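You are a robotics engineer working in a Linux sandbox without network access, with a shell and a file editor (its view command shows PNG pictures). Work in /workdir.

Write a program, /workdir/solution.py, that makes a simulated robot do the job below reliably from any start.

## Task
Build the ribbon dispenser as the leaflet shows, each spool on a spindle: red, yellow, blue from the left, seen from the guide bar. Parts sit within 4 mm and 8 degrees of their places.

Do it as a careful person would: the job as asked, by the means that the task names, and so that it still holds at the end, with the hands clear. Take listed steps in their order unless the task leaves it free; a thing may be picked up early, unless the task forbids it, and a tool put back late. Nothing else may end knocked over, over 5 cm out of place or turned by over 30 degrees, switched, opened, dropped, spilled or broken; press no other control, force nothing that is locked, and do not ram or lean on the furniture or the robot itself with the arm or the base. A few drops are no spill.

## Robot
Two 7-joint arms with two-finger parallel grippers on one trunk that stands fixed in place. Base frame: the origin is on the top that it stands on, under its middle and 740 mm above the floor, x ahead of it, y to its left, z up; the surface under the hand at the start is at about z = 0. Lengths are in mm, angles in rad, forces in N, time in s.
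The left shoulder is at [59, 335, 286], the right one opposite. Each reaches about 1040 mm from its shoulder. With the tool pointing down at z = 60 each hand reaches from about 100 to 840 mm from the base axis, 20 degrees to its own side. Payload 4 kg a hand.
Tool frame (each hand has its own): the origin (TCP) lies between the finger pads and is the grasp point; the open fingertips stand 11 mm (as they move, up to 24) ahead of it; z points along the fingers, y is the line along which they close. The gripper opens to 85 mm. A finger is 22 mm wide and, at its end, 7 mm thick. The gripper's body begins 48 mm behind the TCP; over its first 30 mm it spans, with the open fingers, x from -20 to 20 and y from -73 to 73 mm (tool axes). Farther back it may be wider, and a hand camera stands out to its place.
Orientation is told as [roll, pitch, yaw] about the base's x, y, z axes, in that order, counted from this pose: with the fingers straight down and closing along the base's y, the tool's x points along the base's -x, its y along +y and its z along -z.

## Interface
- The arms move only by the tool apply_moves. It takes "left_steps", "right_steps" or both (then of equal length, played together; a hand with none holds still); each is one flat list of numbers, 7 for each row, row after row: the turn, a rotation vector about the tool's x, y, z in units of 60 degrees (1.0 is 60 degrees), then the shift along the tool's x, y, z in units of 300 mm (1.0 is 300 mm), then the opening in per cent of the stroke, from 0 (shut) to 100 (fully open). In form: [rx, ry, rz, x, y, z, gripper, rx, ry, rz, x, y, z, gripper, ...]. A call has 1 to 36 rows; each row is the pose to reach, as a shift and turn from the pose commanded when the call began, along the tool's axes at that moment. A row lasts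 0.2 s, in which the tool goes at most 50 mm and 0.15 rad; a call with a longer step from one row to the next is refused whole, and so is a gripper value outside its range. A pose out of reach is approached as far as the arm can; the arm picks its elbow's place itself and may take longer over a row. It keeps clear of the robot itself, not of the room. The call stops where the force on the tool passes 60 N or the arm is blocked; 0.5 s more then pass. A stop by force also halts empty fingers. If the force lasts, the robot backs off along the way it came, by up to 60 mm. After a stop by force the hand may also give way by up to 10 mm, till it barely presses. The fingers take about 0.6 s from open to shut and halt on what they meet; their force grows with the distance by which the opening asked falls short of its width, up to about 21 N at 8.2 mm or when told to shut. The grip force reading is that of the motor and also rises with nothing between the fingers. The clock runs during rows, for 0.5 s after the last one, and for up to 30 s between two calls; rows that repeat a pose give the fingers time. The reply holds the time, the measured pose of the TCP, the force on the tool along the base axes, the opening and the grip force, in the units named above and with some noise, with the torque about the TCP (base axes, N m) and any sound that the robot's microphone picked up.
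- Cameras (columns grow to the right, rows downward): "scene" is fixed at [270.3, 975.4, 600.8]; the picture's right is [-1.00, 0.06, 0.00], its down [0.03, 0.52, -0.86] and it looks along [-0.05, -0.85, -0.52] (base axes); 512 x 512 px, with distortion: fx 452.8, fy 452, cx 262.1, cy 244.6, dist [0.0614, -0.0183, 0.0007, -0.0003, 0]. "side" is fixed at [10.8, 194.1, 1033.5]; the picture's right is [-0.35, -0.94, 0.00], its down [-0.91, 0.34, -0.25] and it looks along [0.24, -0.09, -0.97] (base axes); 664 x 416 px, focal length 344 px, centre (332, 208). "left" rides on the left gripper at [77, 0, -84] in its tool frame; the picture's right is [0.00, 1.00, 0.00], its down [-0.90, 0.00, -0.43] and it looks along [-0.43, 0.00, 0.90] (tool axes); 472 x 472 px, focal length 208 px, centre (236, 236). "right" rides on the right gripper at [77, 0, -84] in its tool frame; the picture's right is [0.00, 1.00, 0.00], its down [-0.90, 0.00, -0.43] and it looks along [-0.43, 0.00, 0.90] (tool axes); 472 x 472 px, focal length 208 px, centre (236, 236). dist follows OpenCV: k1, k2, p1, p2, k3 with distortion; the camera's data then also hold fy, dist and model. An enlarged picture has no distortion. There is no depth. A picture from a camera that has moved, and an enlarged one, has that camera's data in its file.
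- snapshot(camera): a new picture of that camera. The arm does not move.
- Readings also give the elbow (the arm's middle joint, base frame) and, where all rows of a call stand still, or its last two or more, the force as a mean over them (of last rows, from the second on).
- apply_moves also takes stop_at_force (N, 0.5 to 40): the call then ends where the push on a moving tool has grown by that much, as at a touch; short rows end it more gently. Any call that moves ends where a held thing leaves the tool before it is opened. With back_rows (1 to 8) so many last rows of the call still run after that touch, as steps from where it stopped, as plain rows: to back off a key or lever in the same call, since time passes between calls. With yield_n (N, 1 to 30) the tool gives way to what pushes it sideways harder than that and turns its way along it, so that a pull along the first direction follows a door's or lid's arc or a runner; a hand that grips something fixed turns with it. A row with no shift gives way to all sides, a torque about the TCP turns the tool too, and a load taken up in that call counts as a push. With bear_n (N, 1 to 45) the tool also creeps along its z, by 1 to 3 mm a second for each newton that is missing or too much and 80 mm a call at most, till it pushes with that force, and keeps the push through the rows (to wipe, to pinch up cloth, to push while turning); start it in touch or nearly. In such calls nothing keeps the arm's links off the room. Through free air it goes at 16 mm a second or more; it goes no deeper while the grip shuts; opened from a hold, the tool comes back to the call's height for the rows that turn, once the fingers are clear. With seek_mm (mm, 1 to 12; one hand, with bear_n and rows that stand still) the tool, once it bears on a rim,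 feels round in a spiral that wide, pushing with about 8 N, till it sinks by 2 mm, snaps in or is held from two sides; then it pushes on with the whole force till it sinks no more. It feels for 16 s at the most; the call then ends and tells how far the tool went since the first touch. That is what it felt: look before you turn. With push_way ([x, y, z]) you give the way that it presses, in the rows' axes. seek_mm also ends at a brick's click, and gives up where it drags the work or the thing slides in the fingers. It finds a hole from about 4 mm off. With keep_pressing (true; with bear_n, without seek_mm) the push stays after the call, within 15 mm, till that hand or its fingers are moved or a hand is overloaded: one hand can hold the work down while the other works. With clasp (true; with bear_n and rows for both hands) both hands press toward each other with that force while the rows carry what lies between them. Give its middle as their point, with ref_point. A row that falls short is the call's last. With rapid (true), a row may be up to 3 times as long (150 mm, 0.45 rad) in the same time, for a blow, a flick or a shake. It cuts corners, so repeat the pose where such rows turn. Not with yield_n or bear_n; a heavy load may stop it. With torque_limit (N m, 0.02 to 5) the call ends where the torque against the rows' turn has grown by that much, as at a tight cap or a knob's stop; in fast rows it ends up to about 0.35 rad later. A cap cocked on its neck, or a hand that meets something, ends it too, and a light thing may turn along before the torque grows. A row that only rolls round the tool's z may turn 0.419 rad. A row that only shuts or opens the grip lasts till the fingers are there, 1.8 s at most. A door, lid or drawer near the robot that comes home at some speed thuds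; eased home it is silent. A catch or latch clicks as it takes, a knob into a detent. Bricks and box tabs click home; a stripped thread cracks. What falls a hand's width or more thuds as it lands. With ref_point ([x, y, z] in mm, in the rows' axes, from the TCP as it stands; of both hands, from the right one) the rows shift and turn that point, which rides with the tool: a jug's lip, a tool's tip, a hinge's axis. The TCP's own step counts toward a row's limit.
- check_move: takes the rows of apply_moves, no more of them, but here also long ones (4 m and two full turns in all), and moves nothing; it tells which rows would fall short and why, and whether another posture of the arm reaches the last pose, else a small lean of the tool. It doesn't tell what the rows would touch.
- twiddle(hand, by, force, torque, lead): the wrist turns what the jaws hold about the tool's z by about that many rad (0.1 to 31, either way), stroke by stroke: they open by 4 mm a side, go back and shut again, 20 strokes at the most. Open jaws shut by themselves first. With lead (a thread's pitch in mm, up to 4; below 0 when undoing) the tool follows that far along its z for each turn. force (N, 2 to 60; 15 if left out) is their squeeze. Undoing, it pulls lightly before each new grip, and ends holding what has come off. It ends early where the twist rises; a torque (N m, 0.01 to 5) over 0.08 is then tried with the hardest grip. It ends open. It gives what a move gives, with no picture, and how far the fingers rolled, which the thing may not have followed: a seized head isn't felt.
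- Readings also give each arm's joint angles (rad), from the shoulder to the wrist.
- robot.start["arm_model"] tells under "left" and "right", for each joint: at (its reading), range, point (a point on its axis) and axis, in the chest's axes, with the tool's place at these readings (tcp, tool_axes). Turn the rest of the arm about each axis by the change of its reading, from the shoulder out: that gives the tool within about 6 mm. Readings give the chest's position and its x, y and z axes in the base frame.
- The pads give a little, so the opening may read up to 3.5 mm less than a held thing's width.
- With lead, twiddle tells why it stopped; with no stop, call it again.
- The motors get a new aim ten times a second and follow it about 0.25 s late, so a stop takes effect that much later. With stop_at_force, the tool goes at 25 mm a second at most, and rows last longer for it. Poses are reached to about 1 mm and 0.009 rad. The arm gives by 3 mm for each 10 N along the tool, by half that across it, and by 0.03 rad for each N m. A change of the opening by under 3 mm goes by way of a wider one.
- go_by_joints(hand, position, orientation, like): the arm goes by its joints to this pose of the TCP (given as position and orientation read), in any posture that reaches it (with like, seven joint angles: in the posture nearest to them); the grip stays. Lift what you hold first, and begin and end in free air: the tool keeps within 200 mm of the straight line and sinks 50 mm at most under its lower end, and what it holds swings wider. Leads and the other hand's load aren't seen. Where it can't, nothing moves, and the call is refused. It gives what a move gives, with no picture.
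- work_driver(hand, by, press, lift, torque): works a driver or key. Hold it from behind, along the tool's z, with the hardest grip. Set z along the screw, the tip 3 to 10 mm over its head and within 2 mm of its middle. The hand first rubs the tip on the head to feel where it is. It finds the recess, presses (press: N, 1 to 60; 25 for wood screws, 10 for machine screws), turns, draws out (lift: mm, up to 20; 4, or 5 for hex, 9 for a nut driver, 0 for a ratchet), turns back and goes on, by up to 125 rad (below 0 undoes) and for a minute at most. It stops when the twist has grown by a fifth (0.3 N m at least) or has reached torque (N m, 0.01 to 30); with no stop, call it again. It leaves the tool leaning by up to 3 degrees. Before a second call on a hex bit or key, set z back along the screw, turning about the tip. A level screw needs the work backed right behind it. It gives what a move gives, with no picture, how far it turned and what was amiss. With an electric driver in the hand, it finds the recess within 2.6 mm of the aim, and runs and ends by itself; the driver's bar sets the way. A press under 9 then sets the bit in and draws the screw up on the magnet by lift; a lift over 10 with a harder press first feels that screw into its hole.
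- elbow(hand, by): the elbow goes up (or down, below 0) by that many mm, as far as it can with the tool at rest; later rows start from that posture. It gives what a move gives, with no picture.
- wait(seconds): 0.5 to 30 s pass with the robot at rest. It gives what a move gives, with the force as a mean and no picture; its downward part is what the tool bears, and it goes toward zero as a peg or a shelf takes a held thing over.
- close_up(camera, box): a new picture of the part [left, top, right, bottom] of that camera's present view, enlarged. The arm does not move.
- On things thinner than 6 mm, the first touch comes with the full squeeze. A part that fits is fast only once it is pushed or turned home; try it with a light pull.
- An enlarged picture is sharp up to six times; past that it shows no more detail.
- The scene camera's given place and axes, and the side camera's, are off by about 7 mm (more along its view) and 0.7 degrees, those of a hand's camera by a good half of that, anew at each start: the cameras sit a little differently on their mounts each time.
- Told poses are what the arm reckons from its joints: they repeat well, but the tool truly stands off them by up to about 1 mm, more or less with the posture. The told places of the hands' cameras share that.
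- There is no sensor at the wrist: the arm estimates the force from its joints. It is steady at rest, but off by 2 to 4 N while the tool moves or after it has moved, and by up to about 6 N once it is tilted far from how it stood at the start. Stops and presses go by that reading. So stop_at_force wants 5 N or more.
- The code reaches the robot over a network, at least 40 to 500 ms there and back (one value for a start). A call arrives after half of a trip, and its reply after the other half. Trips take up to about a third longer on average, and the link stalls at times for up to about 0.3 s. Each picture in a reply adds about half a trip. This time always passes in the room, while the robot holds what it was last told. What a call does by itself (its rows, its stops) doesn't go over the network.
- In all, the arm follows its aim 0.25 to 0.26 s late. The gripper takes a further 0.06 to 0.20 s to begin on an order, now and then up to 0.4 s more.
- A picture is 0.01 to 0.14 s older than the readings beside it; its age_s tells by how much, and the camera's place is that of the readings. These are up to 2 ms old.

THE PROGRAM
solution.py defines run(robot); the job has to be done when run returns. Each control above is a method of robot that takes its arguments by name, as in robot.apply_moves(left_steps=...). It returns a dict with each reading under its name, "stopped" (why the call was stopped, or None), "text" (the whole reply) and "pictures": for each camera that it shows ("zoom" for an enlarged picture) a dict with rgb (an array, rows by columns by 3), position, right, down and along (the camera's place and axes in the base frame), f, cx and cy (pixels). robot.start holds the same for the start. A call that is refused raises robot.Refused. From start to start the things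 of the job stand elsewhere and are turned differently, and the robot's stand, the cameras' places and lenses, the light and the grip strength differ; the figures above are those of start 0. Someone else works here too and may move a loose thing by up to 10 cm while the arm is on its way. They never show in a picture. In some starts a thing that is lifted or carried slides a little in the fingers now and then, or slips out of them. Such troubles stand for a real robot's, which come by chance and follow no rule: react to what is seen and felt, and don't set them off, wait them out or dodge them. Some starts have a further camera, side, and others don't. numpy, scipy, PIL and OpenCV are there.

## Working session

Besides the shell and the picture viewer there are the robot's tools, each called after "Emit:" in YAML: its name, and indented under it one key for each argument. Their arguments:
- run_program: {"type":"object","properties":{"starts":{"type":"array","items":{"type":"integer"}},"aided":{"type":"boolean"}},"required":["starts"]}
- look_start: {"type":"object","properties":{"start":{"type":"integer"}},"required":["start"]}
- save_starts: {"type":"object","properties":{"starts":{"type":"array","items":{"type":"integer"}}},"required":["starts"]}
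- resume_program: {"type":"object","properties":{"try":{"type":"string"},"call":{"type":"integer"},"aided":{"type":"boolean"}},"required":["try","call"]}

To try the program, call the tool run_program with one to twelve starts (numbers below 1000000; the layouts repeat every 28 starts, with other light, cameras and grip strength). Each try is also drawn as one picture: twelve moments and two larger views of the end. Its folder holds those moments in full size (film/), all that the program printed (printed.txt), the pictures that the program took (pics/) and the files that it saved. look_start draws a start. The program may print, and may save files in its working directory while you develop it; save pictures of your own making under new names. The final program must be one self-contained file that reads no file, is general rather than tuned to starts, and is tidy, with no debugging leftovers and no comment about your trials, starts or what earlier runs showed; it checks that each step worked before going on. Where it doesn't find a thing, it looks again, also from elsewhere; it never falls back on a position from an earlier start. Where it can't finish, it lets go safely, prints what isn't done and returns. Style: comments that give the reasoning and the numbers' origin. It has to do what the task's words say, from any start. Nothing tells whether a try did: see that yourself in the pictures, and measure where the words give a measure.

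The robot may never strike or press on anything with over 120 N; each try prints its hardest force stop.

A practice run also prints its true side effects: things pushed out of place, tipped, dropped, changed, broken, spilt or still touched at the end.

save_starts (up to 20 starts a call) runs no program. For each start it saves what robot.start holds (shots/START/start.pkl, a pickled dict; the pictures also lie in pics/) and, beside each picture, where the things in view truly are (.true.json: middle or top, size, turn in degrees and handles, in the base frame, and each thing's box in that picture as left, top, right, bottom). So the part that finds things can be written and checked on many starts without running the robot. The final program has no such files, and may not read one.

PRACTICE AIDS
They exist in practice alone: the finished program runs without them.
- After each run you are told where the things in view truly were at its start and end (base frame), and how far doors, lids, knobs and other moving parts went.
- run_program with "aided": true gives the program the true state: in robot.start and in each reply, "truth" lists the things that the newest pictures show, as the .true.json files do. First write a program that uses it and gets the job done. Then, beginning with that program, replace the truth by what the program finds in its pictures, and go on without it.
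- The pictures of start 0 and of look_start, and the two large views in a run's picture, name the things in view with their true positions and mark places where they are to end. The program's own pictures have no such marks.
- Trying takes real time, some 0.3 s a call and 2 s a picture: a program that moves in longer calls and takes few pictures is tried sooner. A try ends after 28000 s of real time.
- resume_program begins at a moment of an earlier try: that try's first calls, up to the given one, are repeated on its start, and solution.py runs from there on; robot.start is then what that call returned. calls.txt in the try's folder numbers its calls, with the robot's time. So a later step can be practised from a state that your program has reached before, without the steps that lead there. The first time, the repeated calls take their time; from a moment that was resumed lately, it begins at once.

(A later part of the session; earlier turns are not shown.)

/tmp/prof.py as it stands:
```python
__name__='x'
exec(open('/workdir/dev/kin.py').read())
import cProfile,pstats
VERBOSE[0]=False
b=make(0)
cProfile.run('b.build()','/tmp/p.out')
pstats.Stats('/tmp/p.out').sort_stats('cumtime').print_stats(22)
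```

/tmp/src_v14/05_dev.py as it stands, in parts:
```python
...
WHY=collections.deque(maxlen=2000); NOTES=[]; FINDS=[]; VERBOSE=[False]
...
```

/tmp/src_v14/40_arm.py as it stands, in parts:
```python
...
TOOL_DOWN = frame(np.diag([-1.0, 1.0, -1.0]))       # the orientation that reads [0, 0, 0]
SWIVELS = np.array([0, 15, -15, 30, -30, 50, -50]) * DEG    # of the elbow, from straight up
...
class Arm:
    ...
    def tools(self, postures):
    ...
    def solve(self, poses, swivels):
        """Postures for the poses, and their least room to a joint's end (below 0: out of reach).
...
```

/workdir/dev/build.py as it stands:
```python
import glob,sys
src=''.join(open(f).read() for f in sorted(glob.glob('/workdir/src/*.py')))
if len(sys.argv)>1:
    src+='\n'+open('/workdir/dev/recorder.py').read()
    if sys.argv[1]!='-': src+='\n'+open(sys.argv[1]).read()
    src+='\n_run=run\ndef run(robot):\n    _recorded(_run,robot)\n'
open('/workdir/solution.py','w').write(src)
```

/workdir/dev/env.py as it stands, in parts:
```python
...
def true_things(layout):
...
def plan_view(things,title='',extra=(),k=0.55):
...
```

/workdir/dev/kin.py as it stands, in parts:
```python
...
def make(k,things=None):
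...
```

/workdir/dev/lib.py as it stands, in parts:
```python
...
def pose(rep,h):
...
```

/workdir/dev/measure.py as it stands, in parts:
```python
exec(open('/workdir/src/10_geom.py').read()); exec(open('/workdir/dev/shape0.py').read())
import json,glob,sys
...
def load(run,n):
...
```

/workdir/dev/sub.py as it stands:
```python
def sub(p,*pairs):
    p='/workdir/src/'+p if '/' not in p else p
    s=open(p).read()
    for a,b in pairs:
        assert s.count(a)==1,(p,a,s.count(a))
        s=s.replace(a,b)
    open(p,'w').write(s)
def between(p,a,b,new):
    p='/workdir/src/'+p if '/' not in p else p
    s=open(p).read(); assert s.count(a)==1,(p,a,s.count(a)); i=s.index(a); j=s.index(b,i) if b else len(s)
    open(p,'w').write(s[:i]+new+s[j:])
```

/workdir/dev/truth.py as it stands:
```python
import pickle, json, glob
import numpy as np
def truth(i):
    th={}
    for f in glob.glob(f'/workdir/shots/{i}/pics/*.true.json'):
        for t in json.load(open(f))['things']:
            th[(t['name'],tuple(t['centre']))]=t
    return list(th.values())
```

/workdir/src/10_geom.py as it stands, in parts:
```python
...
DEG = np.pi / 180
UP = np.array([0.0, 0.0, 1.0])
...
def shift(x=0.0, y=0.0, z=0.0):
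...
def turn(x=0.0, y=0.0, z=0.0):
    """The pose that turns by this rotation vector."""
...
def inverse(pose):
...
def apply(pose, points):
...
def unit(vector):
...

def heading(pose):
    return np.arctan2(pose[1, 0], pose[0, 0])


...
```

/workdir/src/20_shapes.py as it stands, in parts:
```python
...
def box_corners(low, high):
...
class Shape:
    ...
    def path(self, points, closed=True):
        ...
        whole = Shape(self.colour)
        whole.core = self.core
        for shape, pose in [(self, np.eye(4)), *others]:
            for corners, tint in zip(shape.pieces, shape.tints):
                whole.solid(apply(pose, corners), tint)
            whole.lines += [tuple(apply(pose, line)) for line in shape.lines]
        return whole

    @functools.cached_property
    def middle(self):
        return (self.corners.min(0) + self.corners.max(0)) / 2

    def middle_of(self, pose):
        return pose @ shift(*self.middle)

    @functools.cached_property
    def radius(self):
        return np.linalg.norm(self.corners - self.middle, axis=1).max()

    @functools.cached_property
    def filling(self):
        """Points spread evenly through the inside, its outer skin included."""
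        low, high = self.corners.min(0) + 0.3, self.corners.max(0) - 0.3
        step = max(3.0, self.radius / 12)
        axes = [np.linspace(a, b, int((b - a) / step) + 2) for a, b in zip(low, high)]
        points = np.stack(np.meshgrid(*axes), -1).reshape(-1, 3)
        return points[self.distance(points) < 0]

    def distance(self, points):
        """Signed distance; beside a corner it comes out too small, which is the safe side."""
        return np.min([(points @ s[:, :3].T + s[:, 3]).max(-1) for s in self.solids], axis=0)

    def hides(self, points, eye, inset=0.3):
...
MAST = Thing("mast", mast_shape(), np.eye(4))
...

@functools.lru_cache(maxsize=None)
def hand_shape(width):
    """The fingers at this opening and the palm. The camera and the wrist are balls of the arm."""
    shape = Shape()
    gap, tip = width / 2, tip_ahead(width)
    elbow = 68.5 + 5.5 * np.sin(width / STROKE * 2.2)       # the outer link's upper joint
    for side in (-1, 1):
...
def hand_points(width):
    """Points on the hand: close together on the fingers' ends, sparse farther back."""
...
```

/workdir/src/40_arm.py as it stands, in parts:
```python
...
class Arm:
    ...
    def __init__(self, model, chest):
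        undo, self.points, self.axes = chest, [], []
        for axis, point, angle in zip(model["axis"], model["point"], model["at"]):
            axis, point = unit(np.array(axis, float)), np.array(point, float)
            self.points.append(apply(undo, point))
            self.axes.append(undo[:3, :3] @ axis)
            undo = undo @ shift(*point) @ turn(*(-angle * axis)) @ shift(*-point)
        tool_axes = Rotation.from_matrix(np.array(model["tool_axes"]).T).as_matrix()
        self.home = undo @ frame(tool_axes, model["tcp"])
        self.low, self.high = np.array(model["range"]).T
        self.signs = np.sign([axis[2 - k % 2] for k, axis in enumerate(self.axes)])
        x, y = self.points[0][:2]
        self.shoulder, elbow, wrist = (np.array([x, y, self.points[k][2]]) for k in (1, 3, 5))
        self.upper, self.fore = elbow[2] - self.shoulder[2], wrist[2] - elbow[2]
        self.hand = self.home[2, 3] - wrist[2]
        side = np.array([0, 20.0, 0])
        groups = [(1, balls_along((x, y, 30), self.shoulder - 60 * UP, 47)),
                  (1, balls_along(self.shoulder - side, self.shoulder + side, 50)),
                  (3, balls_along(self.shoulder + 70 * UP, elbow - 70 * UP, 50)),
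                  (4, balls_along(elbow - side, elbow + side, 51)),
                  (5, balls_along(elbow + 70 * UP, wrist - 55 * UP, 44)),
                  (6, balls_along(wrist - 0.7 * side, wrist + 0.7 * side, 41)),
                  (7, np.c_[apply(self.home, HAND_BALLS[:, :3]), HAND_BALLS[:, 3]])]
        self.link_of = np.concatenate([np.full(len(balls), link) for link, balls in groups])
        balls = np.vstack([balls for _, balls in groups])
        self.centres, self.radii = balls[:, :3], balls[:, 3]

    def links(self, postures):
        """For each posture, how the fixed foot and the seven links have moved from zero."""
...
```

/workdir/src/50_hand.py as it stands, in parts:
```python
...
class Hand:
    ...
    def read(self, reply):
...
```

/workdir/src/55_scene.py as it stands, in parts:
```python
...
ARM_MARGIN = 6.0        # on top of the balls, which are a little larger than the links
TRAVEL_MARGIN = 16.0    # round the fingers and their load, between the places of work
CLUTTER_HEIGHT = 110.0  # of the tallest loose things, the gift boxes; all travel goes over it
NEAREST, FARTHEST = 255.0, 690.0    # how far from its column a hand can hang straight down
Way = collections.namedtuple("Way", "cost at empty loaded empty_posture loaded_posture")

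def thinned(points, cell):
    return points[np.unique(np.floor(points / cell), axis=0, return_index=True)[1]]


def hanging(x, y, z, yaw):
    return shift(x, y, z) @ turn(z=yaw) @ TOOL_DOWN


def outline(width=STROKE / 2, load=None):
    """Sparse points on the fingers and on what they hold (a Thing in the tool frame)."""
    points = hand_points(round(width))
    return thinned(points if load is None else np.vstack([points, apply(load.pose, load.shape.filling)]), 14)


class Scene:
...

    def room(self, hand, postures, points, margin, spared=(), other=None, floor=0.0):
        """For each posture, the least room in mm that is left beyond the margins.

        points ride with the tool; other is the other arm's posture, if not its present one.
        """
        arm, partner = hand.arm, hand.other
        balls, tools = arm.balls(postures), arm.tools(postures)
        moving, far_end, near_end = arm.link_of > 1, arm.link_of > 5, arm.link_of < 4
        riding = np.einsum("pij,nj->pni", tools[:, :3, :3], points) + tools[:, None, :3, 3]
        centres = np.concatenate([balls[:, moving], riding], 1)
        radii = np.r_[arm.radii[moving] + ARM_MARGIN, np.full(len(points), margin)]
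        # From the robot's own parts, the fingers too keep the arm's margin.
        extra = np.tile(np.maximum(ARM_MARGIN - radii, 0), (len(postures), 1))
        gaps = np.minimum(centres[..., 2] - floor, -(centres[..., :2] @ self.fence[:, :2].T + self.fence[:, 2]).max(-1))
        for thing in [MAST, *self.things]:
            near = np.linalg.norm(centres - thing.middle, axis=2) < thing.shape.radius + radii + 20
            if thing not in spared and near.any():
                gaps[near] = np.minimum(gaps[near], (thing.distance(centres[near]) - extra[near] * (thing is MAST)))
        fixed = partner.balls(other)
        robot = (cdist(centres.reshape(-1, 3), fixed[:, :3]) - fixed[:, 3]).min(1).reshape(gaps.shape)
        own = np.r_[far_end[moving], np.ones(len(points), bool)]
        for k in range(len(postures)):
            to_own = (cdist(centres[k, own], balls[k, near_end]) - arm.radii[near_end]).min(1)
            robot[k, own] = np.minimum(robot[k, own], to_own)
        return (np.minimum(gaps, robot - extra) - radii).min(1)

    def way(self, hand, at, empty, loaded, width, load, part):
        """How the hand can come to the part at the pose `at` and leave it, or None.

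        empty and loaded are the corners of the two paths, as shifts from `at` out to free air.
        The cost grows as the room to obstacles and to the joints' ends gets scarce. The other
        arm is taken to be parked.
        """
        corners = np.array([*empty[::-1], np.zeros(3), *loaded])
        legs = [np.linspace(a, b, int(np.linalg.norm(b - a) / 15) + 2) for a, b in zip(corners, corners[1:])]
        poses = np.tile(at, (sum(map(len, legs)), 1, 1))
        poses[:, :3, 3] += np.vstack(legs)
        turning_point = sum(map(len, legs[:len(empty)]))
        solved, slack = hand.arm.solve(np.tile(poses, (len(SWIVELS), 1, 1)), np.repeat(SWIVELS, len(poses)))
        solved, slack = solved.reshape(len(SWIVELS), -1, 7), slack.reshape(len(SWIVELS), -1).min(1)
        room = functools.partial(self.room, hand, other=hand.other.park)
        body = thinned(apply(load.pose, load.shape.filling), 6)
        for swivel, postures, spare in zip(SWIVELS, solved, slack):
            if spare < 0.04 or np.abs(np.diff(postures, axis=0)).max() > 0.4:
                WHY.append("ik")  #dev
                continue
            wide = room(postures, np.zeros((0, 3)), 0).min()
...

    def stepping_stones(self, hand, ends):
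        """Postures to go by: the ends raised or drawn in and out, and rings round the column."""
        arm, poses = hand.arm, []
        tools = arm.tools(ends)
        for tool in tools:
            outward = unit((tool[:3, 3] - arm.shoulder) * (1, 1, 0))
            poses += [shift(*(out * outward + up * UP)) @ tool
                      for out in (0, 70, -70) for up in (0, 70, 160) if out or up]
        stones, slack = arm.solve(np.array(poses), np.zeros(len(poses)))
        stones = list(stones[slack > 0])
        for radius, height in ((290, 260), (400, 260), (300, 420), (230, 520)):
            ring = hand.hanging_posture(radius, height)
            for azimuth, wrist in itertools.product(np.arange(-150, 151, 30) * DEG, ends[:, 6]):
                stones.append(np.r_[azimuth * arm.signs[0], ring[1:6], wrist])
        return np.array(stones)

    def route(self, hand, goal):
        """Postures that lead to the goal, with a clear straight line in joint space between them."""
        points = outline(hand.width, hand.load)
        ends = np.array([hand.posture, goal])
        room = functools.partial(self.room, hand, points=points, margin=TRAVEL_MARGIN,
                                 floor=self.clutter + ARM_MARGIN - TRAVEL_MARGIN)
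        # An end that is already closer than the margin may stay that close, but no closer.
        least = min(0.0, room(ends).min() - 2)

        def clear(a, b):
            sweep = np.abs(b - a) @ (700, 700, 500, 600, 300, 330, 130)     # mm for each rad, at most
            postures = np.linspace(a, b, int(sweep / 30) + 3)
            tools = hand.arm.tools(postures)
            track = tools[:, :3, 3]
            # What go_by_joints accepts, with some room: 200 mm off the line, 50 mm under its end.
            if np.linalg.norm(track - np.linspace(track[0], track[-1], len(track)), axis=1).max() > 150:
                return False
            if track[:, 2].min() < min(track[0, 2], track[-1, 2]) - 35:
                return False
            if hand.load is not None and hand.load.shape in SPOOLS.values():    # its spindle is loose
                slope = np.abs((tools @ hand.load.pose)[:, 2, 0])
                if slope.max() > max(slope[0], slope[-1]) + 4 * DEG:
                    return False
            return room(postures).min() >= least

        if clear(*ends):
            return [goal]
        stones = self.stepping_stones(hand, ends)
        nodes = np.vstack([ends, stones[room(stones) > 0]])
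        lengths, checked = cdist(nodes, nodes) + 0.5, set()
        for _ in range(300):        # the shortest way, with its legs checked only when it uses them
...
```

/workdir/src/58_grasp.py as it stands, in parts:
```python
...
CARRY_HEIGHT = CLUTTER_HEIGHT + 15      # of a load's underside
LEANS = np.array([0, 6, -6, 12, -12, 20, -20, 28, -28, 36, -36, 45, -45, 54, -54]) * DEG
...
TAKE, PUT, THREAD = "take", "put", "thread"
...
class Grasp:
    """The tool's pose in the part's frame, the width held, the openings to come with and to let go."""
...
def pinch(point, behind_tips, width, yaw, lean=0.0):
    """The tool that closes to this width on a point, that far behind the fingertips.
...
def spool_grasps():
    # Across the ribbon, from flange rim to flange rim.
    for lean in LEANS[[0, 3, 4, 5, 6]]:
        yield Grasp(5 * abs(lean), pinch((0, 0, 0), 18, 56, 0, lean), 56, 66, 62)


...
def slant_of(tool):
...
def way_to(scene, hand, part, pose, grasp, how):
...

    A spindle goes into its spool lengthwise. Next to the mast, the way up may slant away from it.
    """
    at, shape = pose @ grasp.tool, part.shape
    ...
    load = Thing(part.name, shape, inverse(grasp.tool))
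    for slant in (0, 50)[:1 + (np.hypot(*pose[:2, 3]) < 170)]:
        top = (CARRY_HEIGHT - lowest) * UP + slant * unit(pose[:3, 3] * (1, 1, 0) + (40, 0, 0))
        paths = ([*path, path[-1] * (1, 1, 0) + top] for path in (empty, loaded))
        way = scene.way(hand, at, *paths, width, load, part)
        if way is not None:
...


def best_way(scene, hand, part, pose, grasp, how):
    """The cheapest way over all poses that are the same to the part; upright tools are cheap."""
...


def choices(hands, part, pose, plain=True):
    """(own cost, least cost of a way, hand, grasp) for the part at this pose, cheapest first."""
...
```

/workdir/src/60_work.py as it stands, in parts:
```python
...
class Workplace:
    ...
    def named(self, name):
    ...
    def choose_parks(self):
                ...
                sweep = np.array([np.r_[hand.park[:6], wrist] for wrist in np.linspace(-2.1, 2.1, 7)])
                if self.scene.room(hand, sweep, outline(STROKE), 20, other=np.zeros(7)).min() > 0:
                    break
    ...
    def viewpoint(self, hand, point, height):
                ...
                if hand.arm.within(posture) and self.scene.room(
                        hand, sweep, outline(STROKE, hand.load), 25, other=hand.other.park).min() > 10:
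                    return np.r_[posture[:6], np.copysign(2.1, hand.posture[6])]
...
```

View /tmp/v.png

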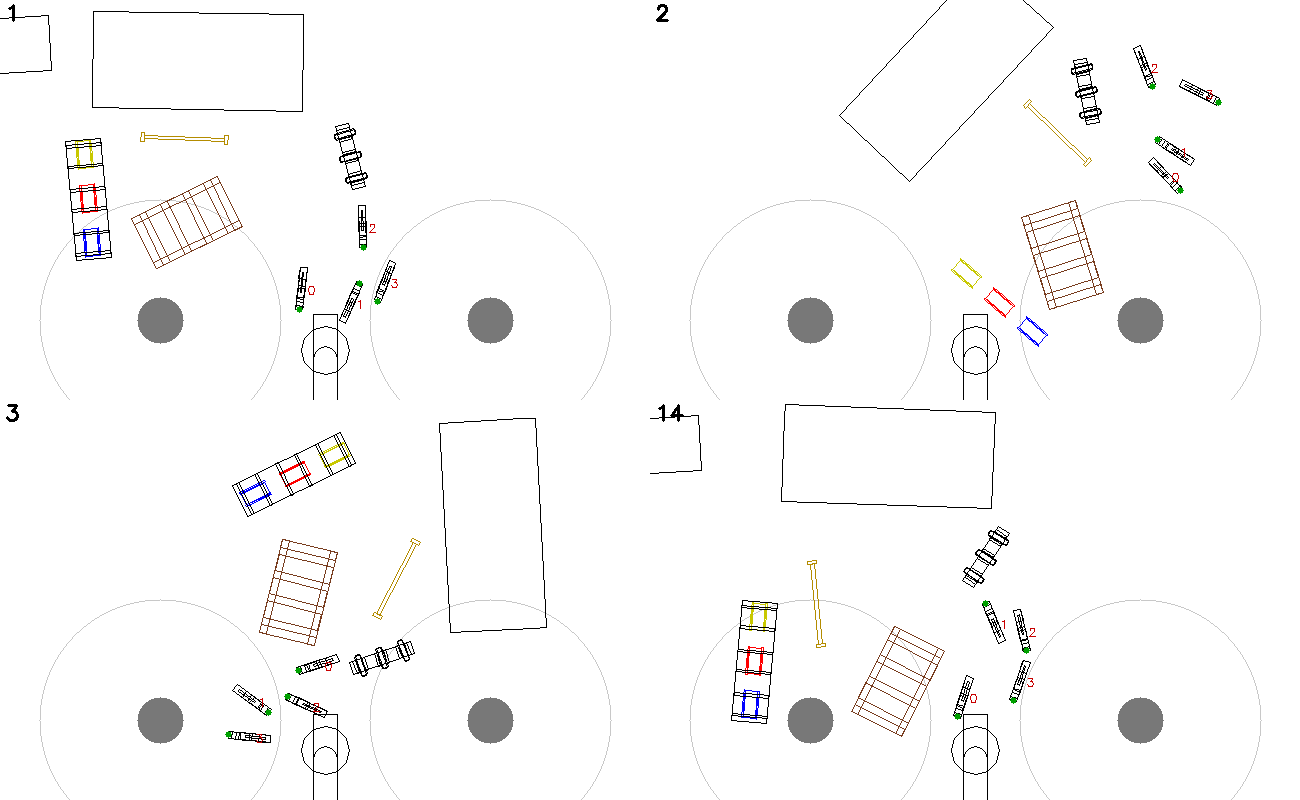

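```bash
cd /workdir; export OMP_NUM_THREADS=1 OPENBLAS_NUM_THREADS=1; python3 - <<'E'
exec(open('/workdir/dev/sub.py').read())
between('55_scene.py','    def room(self, hand','    def way(','''    def gaps(self, centres, radii, fixed, spared, floor):
        """Room round each ball or point, up to AMPLE. `fixed` are the balls of the other arm."""
        low, high = centres.min(0), centres.max(0)
        reach = radii.max() + AMPLE

        def near(middles, sizes):
            return np.linalg.norm(np.clip(middles, low, high) - middles, axis=-1) < sizes + reach

        gaps = np.minimum(centres[:, 2] - floor, reach)
        for a, b, c in self.fence[(box_corners(low, high)[:, :2] @ self.fence[:, :2].T + self.fence[:, 2]).max(0) > -reach]:
            gaps = np.minimum(gaps, -(a * centres[:, 0] + b * centres[:, 1] + c))
        # From the robot's own parts, the fingers too keep the arm's margin.
        extra = np.maximum(ARM_MARGIN - radii, 0)
        for thing in [MAST, *self.things]:
            if thing not in spared and near(thing.middle, thing.shape.radius):
                gaps = np.minimum(gaps, thing.distance(centres, reach) - extra * (thing is MAST))
        return np.minimum(gaps, ball_gaps(centres, fixed[near(fixed[:, :3], fixed[:, 3])]) - extra) - radii

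    def arm_room(self, hand, postures, other=None, floor=0.0):
        """The least room in mm beyond the margin; other is the other arm's posture, if not its present one."""
        arm = hand.arm
        balls, radii, moving = arm.balls(postures), arm.radii + ARM_MARGIN, arm.link_of > 1
        least = self.gaps(balls[:, moving].reshape(-1, 3), np.tile(radii[moving], len(postures)),
                          hand.other.balls(other), (), floor).min()
        far_end, near_end = arm.link_of > 5, arm.link_of < 4
        own = np.linalg.norm(balls[:, far_end, None] - balls[:, None, near_end], axis=3)
        return min(least, AMPLE, (own - radii[far_end, None] - arm.radii[near_end]).min())

    def hand_room(self, hand, tools, points, margin, spared=(), other=None, floor=0.0):
        """The same for points that ride with the tool; they also keep clear of the hand's own column."""
        centres = (points @ tools[:, :3, :3].transpose(0, 2, 1) + tools[:, None, :3, 3]).reshape(-1, 3)
        fixed = np.vstack([hand.other.balls(other), hand.arm.column])
        return self.gaps(centres, np.full(1, margin), fixed, spared, floor).min()

    def room(self, hand, postures, points, margin, other=None, floor=0.0):
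        return min(self.arm_room(hand, postures, other, floor),
                   self.hand_room(hand, hand.arm.tools(postures), points, margin, (), other, floor))

''')
between('55_scene.py','        solved, slack = hand.arm.solve(np.tile','    def stepping_stones','''        parked = hand.other.park
        for swivel in SWIVELS:
            postures, spare = hand.arm.solve(poses, np.full(len(poses), swivel))
            if spare.min() < 0.04 or np.abs(np.diff(postures, axis=0)).max() > 0.4:
                WHY.append("ik")  #dev
                continue
            wide = self.arm_room(hand, postures, parked)
            if wide >= 0:
                break
            WHY.append("arm%.0f" % wide)  #dev
        else:
            return None
        room = functools.partial(self.hand_room, hand, other=parked)
        body = apply(load.pose, load.shape.sparse_filling)
        seats = [thing for thing in self.things if thing.distance(apply(at, body), 4).min() < 4]
        if (room(poses[:1], outline(width), TRAVEL_MARGIN) < 0
                or room(poses[-1:], outline(load=load), TRAVEL_MARGIN) < 0
                or room(poses[turning_point + 1:], body, 3, seats + [part]) < 0
                or room(poses[:turning_point + 2], hand_points(round(width)), 0.5, [part], floor=-1) < 0
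                or room(poses[turning_point:], hand_points(round(held)), 0.5, [part], floor=-1) < 0):
            WHY.append("fingers %.1f %.1f %.1f %.1f %.1f" % (room(poses[:1], outline(width), TRAVEL_MARGIN), room(poses[-1:], outline(load=load), TRAVEL_MARGIN), room(poses[turning_point + 1:], body, 3, seats + [part]), room(poses[:turning_point + 2], hand_points(round(width)), 0.5, [part], floor=-1), room(poses[turning_point:], hand_points(round(held)), 0.5, [part], floor=-1)))  #dev
            return None
        cost = abs(swivel) + 1 - wide / AMPLE + max(0.0, 1 - spare.min() / 0.25)
        return Way(cost, at, empty, loaded, postures[0], postures[-1])

''')
sub('55_scene.py',
 ('def way(self, hand, at, empty, loaded, width, load, part):','def way(self, hand, at, empty, loaded, width, held, load, part):'),
 ('''        empty and loaded are the corners of the two paths, as shifts from `at` out to free air.
        The cost''','''        empty and loaded are the corners of the two paths, as shifts from `at` out to free air;
        width and held are the fingers' openings on them. The cost'''),
 ('least = min(0.0, room(ends).min() - 2)','least = min(0.0, room(ends) - 2)'),
 ('return room(postures).min() >= least','return room(postures) >= least'),
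 ('''        nodes = np.vstack([ends, stones[room(stones) > 0]])''','''        nodes = np.array([*ends, *(stone for stone in stones if room(stone[None]) > 0)])'''),
 ('CLUTTER_HEIGHT = 110.0','AMPLE = 20.0            # more room than this is no better\nCLUTTER_HEIGHT = 110.0'),
 ('''def thinned(points, cell):
    return points[np.unique(np.floor(points / cell), axis=0, return_index=True)[1]]


def hanging(x, y, z, yaw):
    return shift(x, y, z) @ turn(z=yaw) @ TOOL_DOWN
''','''def ball_gaps(points, balls):
    return (cdist(points, balls[:, :3]) - balls[:, 3]).min(1, initial=np.inf)
'''),
 ('''    points = hand_points(round(width))
    return thinned(points if load is None else np.vstack([points, apply(load.pose, load.shape.filling)]), 14)
''','''    points = sparse_hand_points(round(width))
    return points if load is None else np.vstack([points, apply(load.pose, load.shape.sparse_filling)])
'''),
 ('        return np.array(stones)\n','        return stones\n'),
)
sub('10_geom.py',('def heading(pose):','''def thinned(points, cell):
    """One point out of each cube of this size."""
    return points[np.unique(np.floor(points / cell), axis=0, return_index=True)[1]]


def heading(pose):'''))
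sub('20_shapes.py',
 ('''    def distance(self, points):
        """Signed distance; beside a corner it comes out too small, which is the safe side."""
        return np.min([(points @ s[:, :3].T + s[:, 3]).max(-1) for s in self.solids], axis=0)
''','''    @functools.cached_property
    def sparse_filling(self):
        return np.vstack([thinned(self.filling, 8), thinned(self.corners, 8)])

    def distance(self, points, most=np.inf):
        """Signed distance, up to `most`; beside a corner it comes out too small, which is the safe side."""
        result = np.full(points.shape[:-1], float(most))
        near = np.all(np.abs(points - self.middle) < self.corners.max(0) - self.middle + most, axis=-1)
        if near.any():
            close = points[near].T
            result[near] = np.min([(s[:, :3] @ close + s[:, 3:]).max(0) for s in self.solids], axis=0)
        return result
'''),
 ('''    def distance(self, points):
        return self.shape.distance(apply(inverse(self.pose), points))''','''    def distance(self, points, most=np.inf):
        return self.shape.distance(apply(inverse(self.pose), points), most)'''),
)
s=open('/workdir/src/20_shapes.py').read()
s+='''

@functools.lru_cache(maxsize=None)
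def sparse_hand_points(width):
    return thinned(hand_points(width), 14)
'''
open('/workdir/src/20_shapes.py','w').write(s)
sub('40_arm.py',('''        self.centres, self.radii = balls[:, :3], balls[:, 3]
''','''        self.centres, self.radii = balls[:, :3], balls[:, 3]
        self.column = np.vstack([groups[0][1], np.r_[self.shoulder, 70]])      # at any heading
'''))
sub('58_grasp.py',('scene.way(hand, at, *paths, width, load, part)','scene.way(hand, at, *paths, width, grasp.width, load, part)'))
sub('60_work.py',('20, other=np.zeros(7)).min() > 0','20, np.zeros(7)) > 0'),('25, other=hand.other.park).min() > 10','25, hand.other.park) > 10'))
E
timeout 300 python3 /tmp/prof.py | tail -28 | cut -c1-150
```

```text
   Ordered by: cumulative time
   List reduced from 423 to 22 due to restriction <22>

   ncalls  tottime  percall  cumtime  percall filename:lineno(function)
        1    0.000    0.000   16.748   16.748 {built-in method builtins.exec}
        1    0.000    0.000   16.748   16.748 <string>:1(<module>)
        1    0.000    0.000   16.748   16.748 /workdir/src/70_job.py:407(build)
      766    0.018    0.000   14.729    0.019 /workdir/src/58_grasp.py:103(best_way)
     1183    0.062    0.000   14.504    0.012 /workdir/src/58_grasp.py:79(way_to)
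     1215    0.131    0.000   14.348    0.012 /workdir/src/55_scene.py:83(way)
       21    0.001    0.000   14.170    0.675 /workdir/src/70_job.py:251(direct_plans)
       36    0.010    0.000   14.169    0.394 /workdir/src/58_grasp.py:137(best_plans)
     3439    0.326    0.000    9.264    0.003 /workdir/src/55_scene.py:73(hand_room)
       23    0.000    0.000    8.843    0.384 /workdir/src/70_job.py:392(act)
     4614    0.356    0.000    8.467    0.002 /workdir/src/55_scene.py:45(gaps)
4261/2762    0.003    0.000    7.932    0.003 {built-in method builtins.min}
        1    0.000    0.000    7.904    7.904 /workdir/src/70_job.py:275(choose_front)
        2    0.000    0.000    7.904    3.952 /workdir/src/70_job.py:282(cost)
       10    0.000    0.000    7.903    0.790 /workdir/src/70_job.py:277(cost_of)
       11    0.000    0.000    7.844    0.713 /workdir/src/70_job.py:296(fetch)
    18551    0.049    0.000    4.635    0.000 /workdir/src/20_shapes.py:273(distance)
     6344    0.679    0.000    4.402    0.001 /workdir/src/40_arm.py:92(solve)
   238714    3.763    0.000    3.763    0.000 {method 'reduce' of 'numpy.ufunc' objects}
    18569    1.648    0.000    3.458    0.000 /workdir/src/20_shapes.py:92(distance)
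    23875    1.350    0.000    3.225    0.000 /workdir/src/40_arm.py:72(links)
    18086    0.062    0.000    2.636    0.000 /workdir/src/40_arm.py:82(tools)
```

```bash
cd /workdir; export OMP_NUM_THREADS=1 OPENBLAS_NUM_THREADS=1; (timeout 550 python3 dev/kin.py 1 2 3 4 5 6 7 8 9 10 11 12 13 0 > /tmp/k1.txt 2>&1 &  timeout 550 python3 dev/kin.py 14 15 16 17 18 19 20 21 22 23 24 25 26 27 > /tmp/k2.txt 2>&1; wait); cat /tmp/k1.txt /tmp/k2.txt | uniq -c | cut -c5-330
```

```text
  1 1 HOPELESS no hand can bring the cheek to its place 52s legs 12 ['15.59', '16.34'] cheR0(0.3) cheR0(0.0) cheL0(0.3)
  1 2 ok 82s legs 34 ['9.18', '9.61'] cheR0(0.3) cheR6(0.6) cheR20(1.4) cheR20(1.8) spiR0(1.1) redR13(2.9) spiR0(0.0) yelL0(0.3) spiL12(5.3) bluL0(0.3) barL0(0.8)
  1 3 HOPELESS no hand can bring the cheek to its place 40s legs 12 ['12.84', '13.07'] cheL0(0.3) cheR0(0.5) cheR0(0.3)
  1 4 ok 35s legs 32 ['9.1', '9.29'] cheR0(0.3) cheR0(0.1) cheR0(0.8) cheL0(1.1) spiL0(0.4) redL13(1.9) spiL0(0.0) yelL0(0.7) spiL0(1.0) bluR17(2.4) barR0(0.8)
  1 5 ok 28s legs 38 ['107.72', '8.59'] cheR0(0.3) cheR0(0.0) cheR6(1.5) cheR20(1.6) spiL0(0.3) redL0(1.0) spiL0(0.0) yelL0(1.0) spiL6(0.2) bluL0(0.9) barR0(1.1)
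  1 6 ok 7s legs 33 ['3.35', '3.35'] cheL0(0.3) cheL0(0.0) cheR0(0.6) cheR0(0.4) spiR0(0.0) redR0(0.0) spiR6(0.2) yelR0(0.0) spiL0(0.3) bluL0(0.0) barL0(0.8)
  1 7 ok 10s legs 32 ['3.9', '3.9'] cheL0(0.3) cheL0(0.0) cheR0(0.3) cheL6(1.5) spiR0(0.3) redR0(0.0) spiR0(0.0) yelR0(0.0) spiR0(0.0) bluR0(0.0) barR0(0.8)
  1 8 ok 13s legs 31 ['4.02', '4.02'] cheL0(0.3) cheR0(0.3) cheR0(0.5) cheR0(0.8) spiR0(0.0) redR0(0.0) spiL0(0.3) yelL6(0.2) spiL0(0.0) bluL0(0.0) barL0(0.8)
  1 9 ok 20s legs 30 ['6.72', '6.14'] cheR0(0.3) cheR0(0.0) cheR0(0.0) cheR0(0.0) spiL0(0.5) redL0(1.0) spiL0(0.0) yelL0(0.4) spiL0(0.7) bluR12(2.2) barR0(0.9)
  1 10 ok 38s legs 39 ['10.95', '10.37'] cheL0(0.3) cheR0(0.3) cheR0(0.1) cheR0(1.0) spiL0(0.5) redL13(1.9) spiL0(0.0) yelL0(0.4) spiL0(1.0) bluL17(3.9) barR0(1.1)
  1 11 HOPELESS no hand can bring the blue spool to its place 41s legs 29 ['15.93', '16.13'] cheR0(0.3) cheR0(0.0) cheL0(0.3) cheR0(1.5) spiR0(0.3) redR12(1.9) spiL0(0.3) yelL0(0.5) spiL0(1.0)
  1 12 HOPELESS no hand can bring the blue spool to its place 23s legs 32 ['13.06', '12.7'] cheR0(0.3) cheR0(0.0) cheL0(0.3) cheL0(0.1) spiR0(0.3) redR0(0.0) spiR0(0.0) yelL0(0.5) spiR0(1.0)
  1 13 ok 8s legs 35 ['3.36', '3.36'] cheL0(0.3) cheL0(0.0) cheL0(0.0) cheR0(0.3) spiL0(0.3) redL0(0.0) spiL0(0.0) yelL0(0.0) spiR0(0.3) bluR6(0.7) barR0(0.8)
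  1 0 ok 13s legs 32 ['5.19', '4.23'] cheL0(0.3) cheL6(0.4) cheR6(0.7) cheR6(0.7) spiL0(0.3) redL0(0.0) spiL0(0.0) yelL0(0.0) spiL0(0.0) bluL0(0.0) barL0(0.8)
  1 14 HOPELESS no hand can bring the cheek to its place 55s legs 9 ['26.65', '26.7'] cheR0(0.3) cheR0(0.0) cheR0(0.3)
  1 15 ok 11s legs 31 ['3.91', '4.17'] cheL0(0.3) cheL0(0.0) cheL0(0.1) cheR0(1.0) spiL0(0.3) redL0(0.4) spiL0(0.0) yelL0(0.0) spiL0(0.0) bluL0(0.0) barL0(0.8)
  1 16 ok 19s legs 28 ['4.78', '5.3'] cheR0(0.3) cheR0(0.4) cheR6(0.4) cheR6(0.5) spiR0(0.2) redR0(0.5) spiR0(0.0) yelR0(0.2) spiR0(1.2) bluL6(0.8) barL0(0.8)
  1 17 ok 96s legs 35 ['12.32', '10.71'] cheR0(0.3) cheR0(0.1) cheR12(1.6) cheR28(2.9) spiL0(0.3) redL0(0.5) spiL0(0.0) yelL0(1.3) spiL0(0.2) bluL6(2.0) barR0(1.1)
  1 18 ok 8s legs 28 ['4.17', '3.91'] cheL0(0.3) cheL0(0.0) cheL6(0.4) cheL6(0.4) spiL0(0.1) redL6(0.2) spiL0(0.0) yelL0(0.0) spiR0(0.3) bluR6(0.3) barR0(0.8)
  1 19 ok 22s legs 33 ['6.05', '5.66'] cheR0(0.3) cheR0(0.0) cheR0(0.0) cheL0(0.3) spiR0(0.3) redR0(0.0) spiR0(0.0) yelR0(0.0) spiR0(0.4) bluR17(2.1) barL0(1.1)
  1 20 ok 70s legs 42 ['10.11', '9.37'] cheR0(0.3) cheR0(0.0) cheL0(0.3) cheR12(1.9) spiL0(0.3) redL0(1.9) spiL0(0.0) yelL0(1.0) spiL0(0.4) bluL12(1.9) barR0(1.4)
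  1 21 ok 14s legs 31 ['5.38', '6.71'] cheR0(0.3) cheR0(0.0) cheR0(0.0) cheR0(0.0) spiL0(0.3) redL0(0.2) spiL0(0.0) yelL0(0.4) spiL0(0.2) bluL12(1.3) barL0(0.8)
  1 22 ok 6s legs 28 ['3.07', '3.07'] cheL0(0.3) cheL0(0.0) cheR0(0.3) cheR0(0.4) spiR0(0.0) redR0(0.0) spiR0(0.0) yelR0(0.0) spiR0(0.1) bluR0(0.0) barR0(0.8)
  1 23 ok 7s legs 32 ['2.89', '2.68'] cheR0(0.3) cheR0(0.0) cheR0(0.0) cheL0(0.3) spiL0(0.0) redL0(0.0) spiL0(0.0) yelL0(0.0) spiL0(0.0) bluL0(0.0) barR0(1.1)
  1 24 ok 11s legs 33 ['3.41', '3.41'] cheL0(0.3) cheL0(0.0) cheR0(0.3) cheL6(1.0) spiL0(0.0) redL0(0.0) spiL0(0.0) yelL0(0.0) spiR0(0.3) bluR0(0.0) barR0(0.8)
  1 25 HOPELESS no hand can bring the blue spool to its place 20s legs 30 ['13.07', '13.07'] cheL0(0.3) cheL0(0.0) cheL0(0.0) cheL6(0.7) spiR0(0.3) redR0(0.0) spiR0(0.0) yelL0(0.3) spiR0(0.8)
  1 26 ok 26s legs 41 ['6.42', '5.54'] cheR0(0.3) cheL0(0.3) cheR6(0.7) cheR0(0.8) spiL0(0.3) redL0(1.0) spiL0(0.0) yelL0(0.7) spiL0(0.0) bluL0(0.0) barR0(1.1)
  1 27 ok 8s legs 28 ['2.68', '3.84'] cheR0(0.3) cheR0(0.0) cheR0(0.1) cheL0(0.3) spiL0(0.0) redL0(0.0) spiL0(0.0) yelL0(0.0) spiL0(0.0) bluL0(0.0) barL0(0.8)
```

```bash
cd /workdir; export OMP_NUM_THREADS=1 OPENBLAS_NUM_THREADS=1; cat > /tmp/why.py <<'E'
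__name__='x'
exec(open('/workdir/dev/kin.py').read())
VERBOSE[0]=False
for k,name in ((1,'cheek'),(14,'cheek'),(3,'cheek'),(11,'blue spool'),(12,'blue spool'),(25,'blue spool')):
    b=make(k); part=min(b.named(name),key=lambda t:np.linalg.norm(t.pose[:2,3]))
    if name=='cheek': b.scene.things=[t for t in b.scene.things if t.name!='cheek' or t is part]
    else: b.scene.things=[t for t in b.scene.things if t.name not in('cheek','red spool','yellow spool')]
    print('==',k,part.pose[:3,3],round(heading(part.pose)/DEG))
    n=0
    for c,_,hand,g in choices(b.hands,part,part.pose):
        WHY.clear(); w=best_way(b.scene,hand,part,part.pose,g,TAKE)
        f=[x for x in WHY if x.startswith('fing')]
        if (w or f) and n<7:
            n+=1; print(hand.side,round(g.cost,1),round(slant_of(g.tool)/DEG),w and round(w.cost,1),f[:3])
E
python3 /tmp/why.py | cut -c1-200; python3 - <<'E'
exec(open('/workdir/dev/env.py').read())
ims=[plan_view(true_things(k),str(k),k=0.5) for k in (11,12,25,17)]
cv2.imwrite('/tmp/v.png',np.vstack([np.hstack(ims[:2]),np.hstack(ims[2:])]))
E
```

```text
== 1 [ 96. -51.   0.] 66
left 0.0 0 None ['fingers 20.0 -5.0 -2.5 1.6 2.4', 'fingers 20.0 16.6 -2.5 1.6 2.4']
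right 0.0 0 None ['fingers 20.0 -5.0 -2.5 1.6 2.4', 'fingers 20.0 16.6 -2.5 1.6 2.4']
left 0.0 6 None ['fingers 20.0 -5.0 -2.5 -3.4 -2.8', 'fingers 20.0 16.6 -2.5 -3.4 -2.8']
left 0.0 6 None ['fingers 20.0 -5.0 -2.5 5.5 4.3', 'fingers 20.0 16.6 -2.5 5.5 4.3']
left 0.0 6 None ['fingers 20.0 -5.0 -2.5 5.5 4.3', 'fingers 20.0 16.6 -2.5 5.5 4.3']
right 0.0 6 None ['fingers 20.0 -5.0 -2.5 -3.4 -2.8', 'fingers 20.0 16.6 -2.5 -3.4 -2.8']
right 0.0 6 None ['fingers 20.0 -5.0 -2.5 5.5 4.3', 'fingers 20.0 16.6 -2.5 5.5 4.3']
== 14 [107.  24.   0.] -108
left 0.0 0 None ['fingers 20.0 -5.0 -1.7 1.7 2.1', 'fingers 20.0 20.0 -0.7 1.7 2.1']
left 0.0 0 None ['fingers 20.0 -5.0 -1.7 1.7 2.1', 'fingers 20.0 20.0 -0.7 1.7 2.1']
right 0.0 0 None ['fingers 20.0 -5.0 -1.7 1.7 2.1', 'fingers 20.0 20.0 -0.7 1.7 2.1']
right 0.0 0 None ['fingers 20.0 -5.0 -1.7 1.7 2.1', 'fingers 20.0 20.0 -0.7 1.7 2.1']
left 0.0 6 None ['fingers 20.0 -5.0 -1.7 5.5 7.6', 'fingers 20.0 20.0 -0.7 5.5 7.6']
left 0.0 6 None ['fingers 20.0 -5.0 -1.7 -3.8 -3.5', 'fingers 20.0 20.0 -0.7 -3.8 -3.5']
left 0.0 6 None ['fingers 20.0 -5.0 -1.7 -3.8 -3.5', 'fingers 20.0 20.0 -0.7 -3.8 -3.5']
== 3 [90. 38.  0.] 155
left 0.0 0 None ['fingers 20.0 -5.0 -13.1 -7.0 -7.9', 'fingers 20.0 20.0 -7.1 -7.0 -7.9']
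left 0.0 0 None ['fingers 20.0 -5.0 -13.1 -7.0 -7.9', 'fingers 20.0 20.0 -7.1 -7.0 -7.9']
right 0.0 0 None ['fingers 20.0 -5.0 -13.1 -7.0 -7.9', 'fingers 20.0 20.0 -7.1 -7.0 -7.9']
right 0.0 0 None ['fingers 20.0 -5.0 -13.1 -7.0 -7.9', 'fingers 20.0 20.0 -7.1 -7.0 -7.9']
left 0.0 6 None ['fingers 20.0 -5.0 -13.1 -10.9 -10.6', 'fingers 20.0 20.0 -7.1 -10.9 -10.6']
left 0.0 6 None ['fingers 20.0 -5.0 -13.1 -3.1 -4.7', 'fingers 20.0 20.0 -7.1 -3.1 -4.7']
left 0.0 6 None ['fingers 20.0 -5.0 -13.1 -3.1 -4.7', 'fingers 20.0 20.0 -7.1 -3.1 -4.7']
== 11 [168. 392.  38.] -92
left 0.0 0 None ['fingers 20.0 9.1 17.0 -5.0 -4.8', 'fingers 20.0 9.1 17.0 -5.0 -4.8', 'fingers 20.0 17.8 17.0 -5.4 -5.4']
left 1.0 12 None ['fingers 20.0 11.7 17.0 -2.6 -3.2', 'fingers 19.6 1.7 17.0 -5.1 -5.3', 'fingers 20.0 17.2 17.0 -5.1 -5.3']
left 1.0 12 None ['fingers 20.0 11.7 17.0 -2.6 -3.2', 'fingers 20.0 17.2 17.0 -5.1 -5.3', 'fingers 19.6 1.7 17.0 -5.1 -5.3']
right 1.0 12 None ['fingers -11.6 -8.9 17.0 -1.7 -0.2', 'fingers 0.6 -2.8 17.0 2.1 0.8', 'fingers 15.3 7.8 17.0 -2.6 -3.2']
right 1.0 12 None ['fingers 0.6 -2.8 17.0 2.1 0.8', 'fingers 15.3 7.8 17.0 -2.6 -3.2', 'fingers 20.0 16.3 17.0 -5.1 -5.3']
left 1.7 20 None ['fingers 20.0 15.8 17.0 1.3 -0.0', 'fingers 20.0 18.2 17.0 -3.4 -3.9', 'fingers 15.6 -2.7 17.0 -5.2 -5.5']
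left 1.7 20 None ['fingers 20.0 15.8 17.0 1.3 -0.0', 'fingers 20.0 18.2 17.0 -3.4 -3.9', 'fingers 15.6 -2.7 17.0 -5.2 -5.5']
== 12 [160. 299.  38.] -82
left 0.0 0 None ['fingers 11.2 -9.7 17.0 -5.0 -4.8', 'fingers 11.2 -9.7 17.0 -5.0 -4.8', 'fingers 20.0 -0.9 17.0 -5.4 -5.4']
right 0.0 0 None ['fingers -18.1 -21.7 17.0 -11.9 -12.2', 'fingers -10.9 -17.5 17.0 -6.5 -8.0', 'fingers -10.9 -17.5 17.0 -6.5 -8.0']
left 1.0 12 None ['fingers 20.0 -3.6 17.0 -5.1 -5.3', 'fingers 6.1 -14.6 17.0 -5.1 -5.3', 'fingers 20.0 5.1 17.0 -5.5 -5.5']
left 1.0 12 None ['fingers 6.1 -14.6 17.0 -5.1 -5.3', 'fingers 20.0 -3.6 17.0 -5.1 -5.3', 'fingers 20.0 -6.5 17.0 -5.5 -5.5']
right 1.0 12 None ['fingers 2.0 -10.8 17.0 -1.5 -1.2', 'fingers 12.6 -7.1 17.0 -2.6 -3.2', 'fingers 20.0 -0.6 17.0 -5.1 -5.3']
right 1.0 12 None ['fingers -8.7 -14.0 17.0 -8.6 -6.0', 'fingers -3.3 -10.5 17.0 -5.5 -3.6', 'fingers 2.0 -10.8 17.0 -1.5 -1.2']
left 1.7 20 None ['fingers 20.0 -2.9 17.0 -3.4 -3.9', 'fingers 20.0 1.7 17.0 -5.2 -5.5', 'fingers 5.5 -16.6 17.0 -5.2 -7.2']
== 25 [166. 310.  38.] -88
left 0.0 0 None ['fingers 17.1 -5.5 17.0 -5.0 -4.8', 'fingers 17.1 -5.5 17.0 -5.0 -4.8', 'fingers 20.0 4.5 17.0 -5.4 -5.4']
right 0.0 0 None ['fingers -17.6 -22.5 17.0 -12.8 -13.1', 'fingers -17.6 -22.5 17.0 -12.8 -13.1', 'fingers -6.1 -13.6 17.0 -6.1 -4.8']
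left 1.0 12 None ['fingers 20.0 -3.2 17.0 -5.1 -5.3', 'fingers 16.7 -6.7 17.0 -5.1 -5.3', 'fingers 20.0 7.1 17.0 -5.5 -5.5']
left 1.0 12 None ['fingers 16.7 -6.7 17.0 -5.1 -5.3', 'fingers 20.0 -3.2 17.0 -5.1 -5.3', 'fingers 20.0 2.3 17.0 -5.5 -5.5']
right 1.0 12 None ['fingers -9.4 -16.9 17.0 -9.1 -7.5', 'fingers -1.7 -12.9 17.0 -3.8 -3.4', 'fingers 12.1 -6.8 17.0 -2.6 -3.2']
right 1.0 12 None ['fingers -17.7 -23.4 17.0 -14.0 -14.0', 'fingers -9.4 -16.9 17.0 -9.1 -7.5', 'fingers -1.7 -12.9 17.0 -3.8 -3.4']
left 1.7 20 None ['fingers 20.0 -0.3 17.0 -5.2 -5.5', 'fingers 16.3 -6.9 17.0 -5.2 -5.5', 'fingers 20.0 9.6 17.0 -5.5 -5.4']
```

View /tmp/v.png

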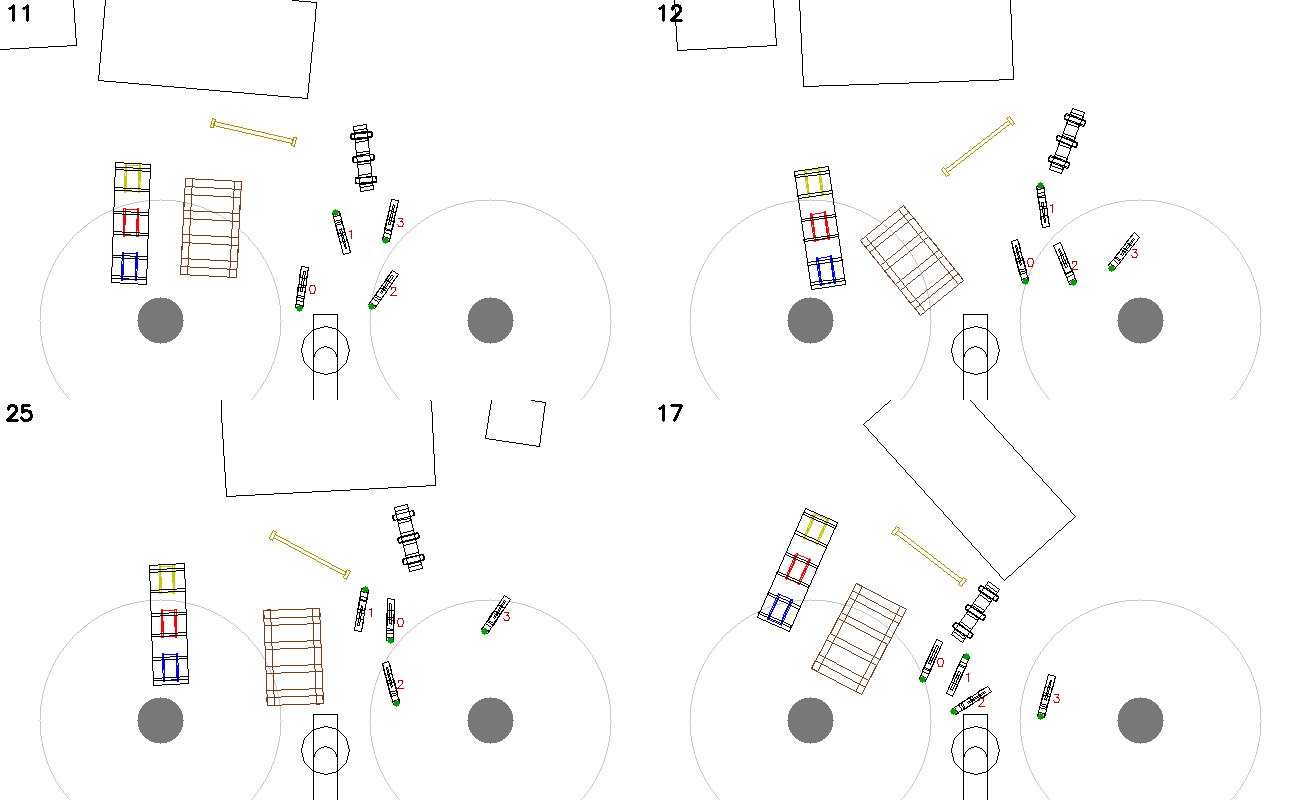

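```bash
cd /workdir; export OMP_NUM_THREADS=1 OPENBLAS_NUM_THREADS=1; python3 - <<'E'
exec(open('/workdir/dev/sub.py').read())
between('58_grasp.py','    for slant in (0, 50)[','def best_way(','''    top, paths = (CARRY_HEIGHT - lowest) * UP, []
    if np.hypot(*pose[:2, 3]) < 170:
        away = unit(pose[:3, 3] * (1, 1, 0) + (40, 0, 0))
        paths += [(empty, loaded, top + 50 * away)]
        paths += [(empty, [30 * away + 3 * UP], top + 50 * away)] * (how == TAKE)
    for empty, loaded, top in [(empty, loaded, top), *paths]:
        way = scene.way(hand, at, *([*path, path[-1] * (1, 1, 0) + top] for path in (empty, loaded)),
                        width, grasp.width, load, part)
        if way is not None:
            return way
    return None


''')
sub('58_grasp.py',
 ('''    A spindle goes into its spool lengthwise. Next to the mast, the way up may slant away from it.
''','''    A spindle goes into its spool lengthwise. Next to the mast the way up may slant away from it,
    or a part may first be drawn out from under its bracket.
'''),
 ('''    # Across the ribbon, from flange rim to flange rim.
    for lean in LEANS[[0, 3, 4, 5, 6]]:
        yield Grasp(5 * abs(lean), pinch((0, 0, 0), 18, 56, 0, lean), 56, 66, 62)
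''','''    # Across the ribbon, from rim to rim. Where the hand has to come from far to the side, only
    # a shallow hold keeps the lower finger off the rails.
    for (cost, depth), lean in itertools.product(((0.0, 18), (0.6, 8)), LEANS[[0, 3, 4, 5, 6]]):
        yield Grasp(cost + 5 * abs(lean), pinch((0, 0, 0), depth, 56, 0, lean), 56, 65, 62)
'''))
sub('55_scene.py',('body, 3, seats + [part]) < 0','body, 3, seats + [part], floor=-3) < 0'))
E
(timeout 550 python3 dev/kin.py 1 3 14 2 > /tmp/k1.txt 2>&1 &  timeout 550 python3 dev/kin.py 11 12 25 20 4 > /tmp/k2.txt 2>&1; wait); cat /tmp/k1.txt /tmp/k2.txt | uniq -c | cut -c5-330
```

```text
  1 1 ok 26s legs 36 ['6.13', '6.36'] cheR0(0.3) cheR0(0.1) cheL0(0.3) cheR6(0.9) spiL0(0.3) redL0(0.3) spiL0(0.0) yelL0(0.7) spiL0(0.4) bluL12(1.1) barL0(0.8)
  1 3 ok 24s legs 28 ['4.54', '4.76'] cheL0(0.3) cheR0(0.5) cheR0(0.3) cheR20(1.4) spiR0(0.0) redR0(0.0) spiR0(0.0) yelR0(0.0) spiR6(0.2) bluR0(0.0) barR0(0.8)
  1 14 ok 50s legs 35 ['12.22', '12.64'] cheL0(0.3) cheR0(0.3) cheR0(0.3) cheR0(0.7) spiL0(1.0) redL17(2.9) spiL0(0.2) yelL6(1.0) spiL0(1.6) bluL30(3.8) barR0(1.3)
  1 2 ok 90s legs 40 ['7.84', '8.27'] cheR0(0.3) cheR6(0.6) cheR20(1.4) cheR20(1.8) spiR0(1.1) redL0(1.7) spiR0(0.3) yelL0(0.3) spiL12(5.3) bluL0(0.3) barL0(0.8)
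  1 11 ok 52s legs 38 ['10.64', '11.09'] cheR0(0.3) cheR0(0.0) cheL0(0.3) cheR0(1.5) spiR0(0.3) redR12(1.9) spiL0(0.3) yelL0(0.5) spiL0(1.0) bluL28(2.3) barR0(1.1)
  1 12 ok 32s legs 37 ['13.06', '12.7'] cheR0(0.3) cheR0(0.0) cheL0(0.3) cheL0(0.1) spiR0(0.3) redR0(0.0) spiR0(0.0) yelL0(0.5) spiR0(1.0) bluR30(3.2) barR0(0.8)
  1 25 ok 29s legs 35 ['13.07', '13.07'] cheL0(0.3) cheL0(0.0) cheL0(0.0) cheL6(0.7) spiR0(0.3) redR0(0.0) spiR0(0.0) yelL0(0.3) spiR0(0.8) bluR28(2.1) barR0(0.8)
  1 20 ok 88s legs 43 ['10.11', '9.37'] cheR0(0.3) cheR0(0.0) cheL0(0.3) cheR12(1.9) spiL0(0.3) redL0(1.9) spiL0(0.0) yelL0(1.0) spiL0(0.4) bluL28(1.8) barR0(1.4)
  1 4 ok 44s legs 32 ['9.1', '9.29'] cheR0(0.3) cheR0(0.1) cheR0(0.8) cheL0(1.1) spiL0(0.4) redL13(1.9) spiL0(0.0) yelL0(0.7) spiL0(1.0) bluR17(2.4) barR0(0.8)
```

```bash
cd /workdir; python3 dev/build.py - && python3 -m py_compile solution.py && python3 -m pyflakes solution.py 2>&1 | head; cp -r src /tmp/src_v15; df -h /workdir | tail -1; du -sh runs
```

```text
python3.13: No module named pyflakes
/dev/vda        252G  2.9G   79G   4% /
1.3G	runs
```

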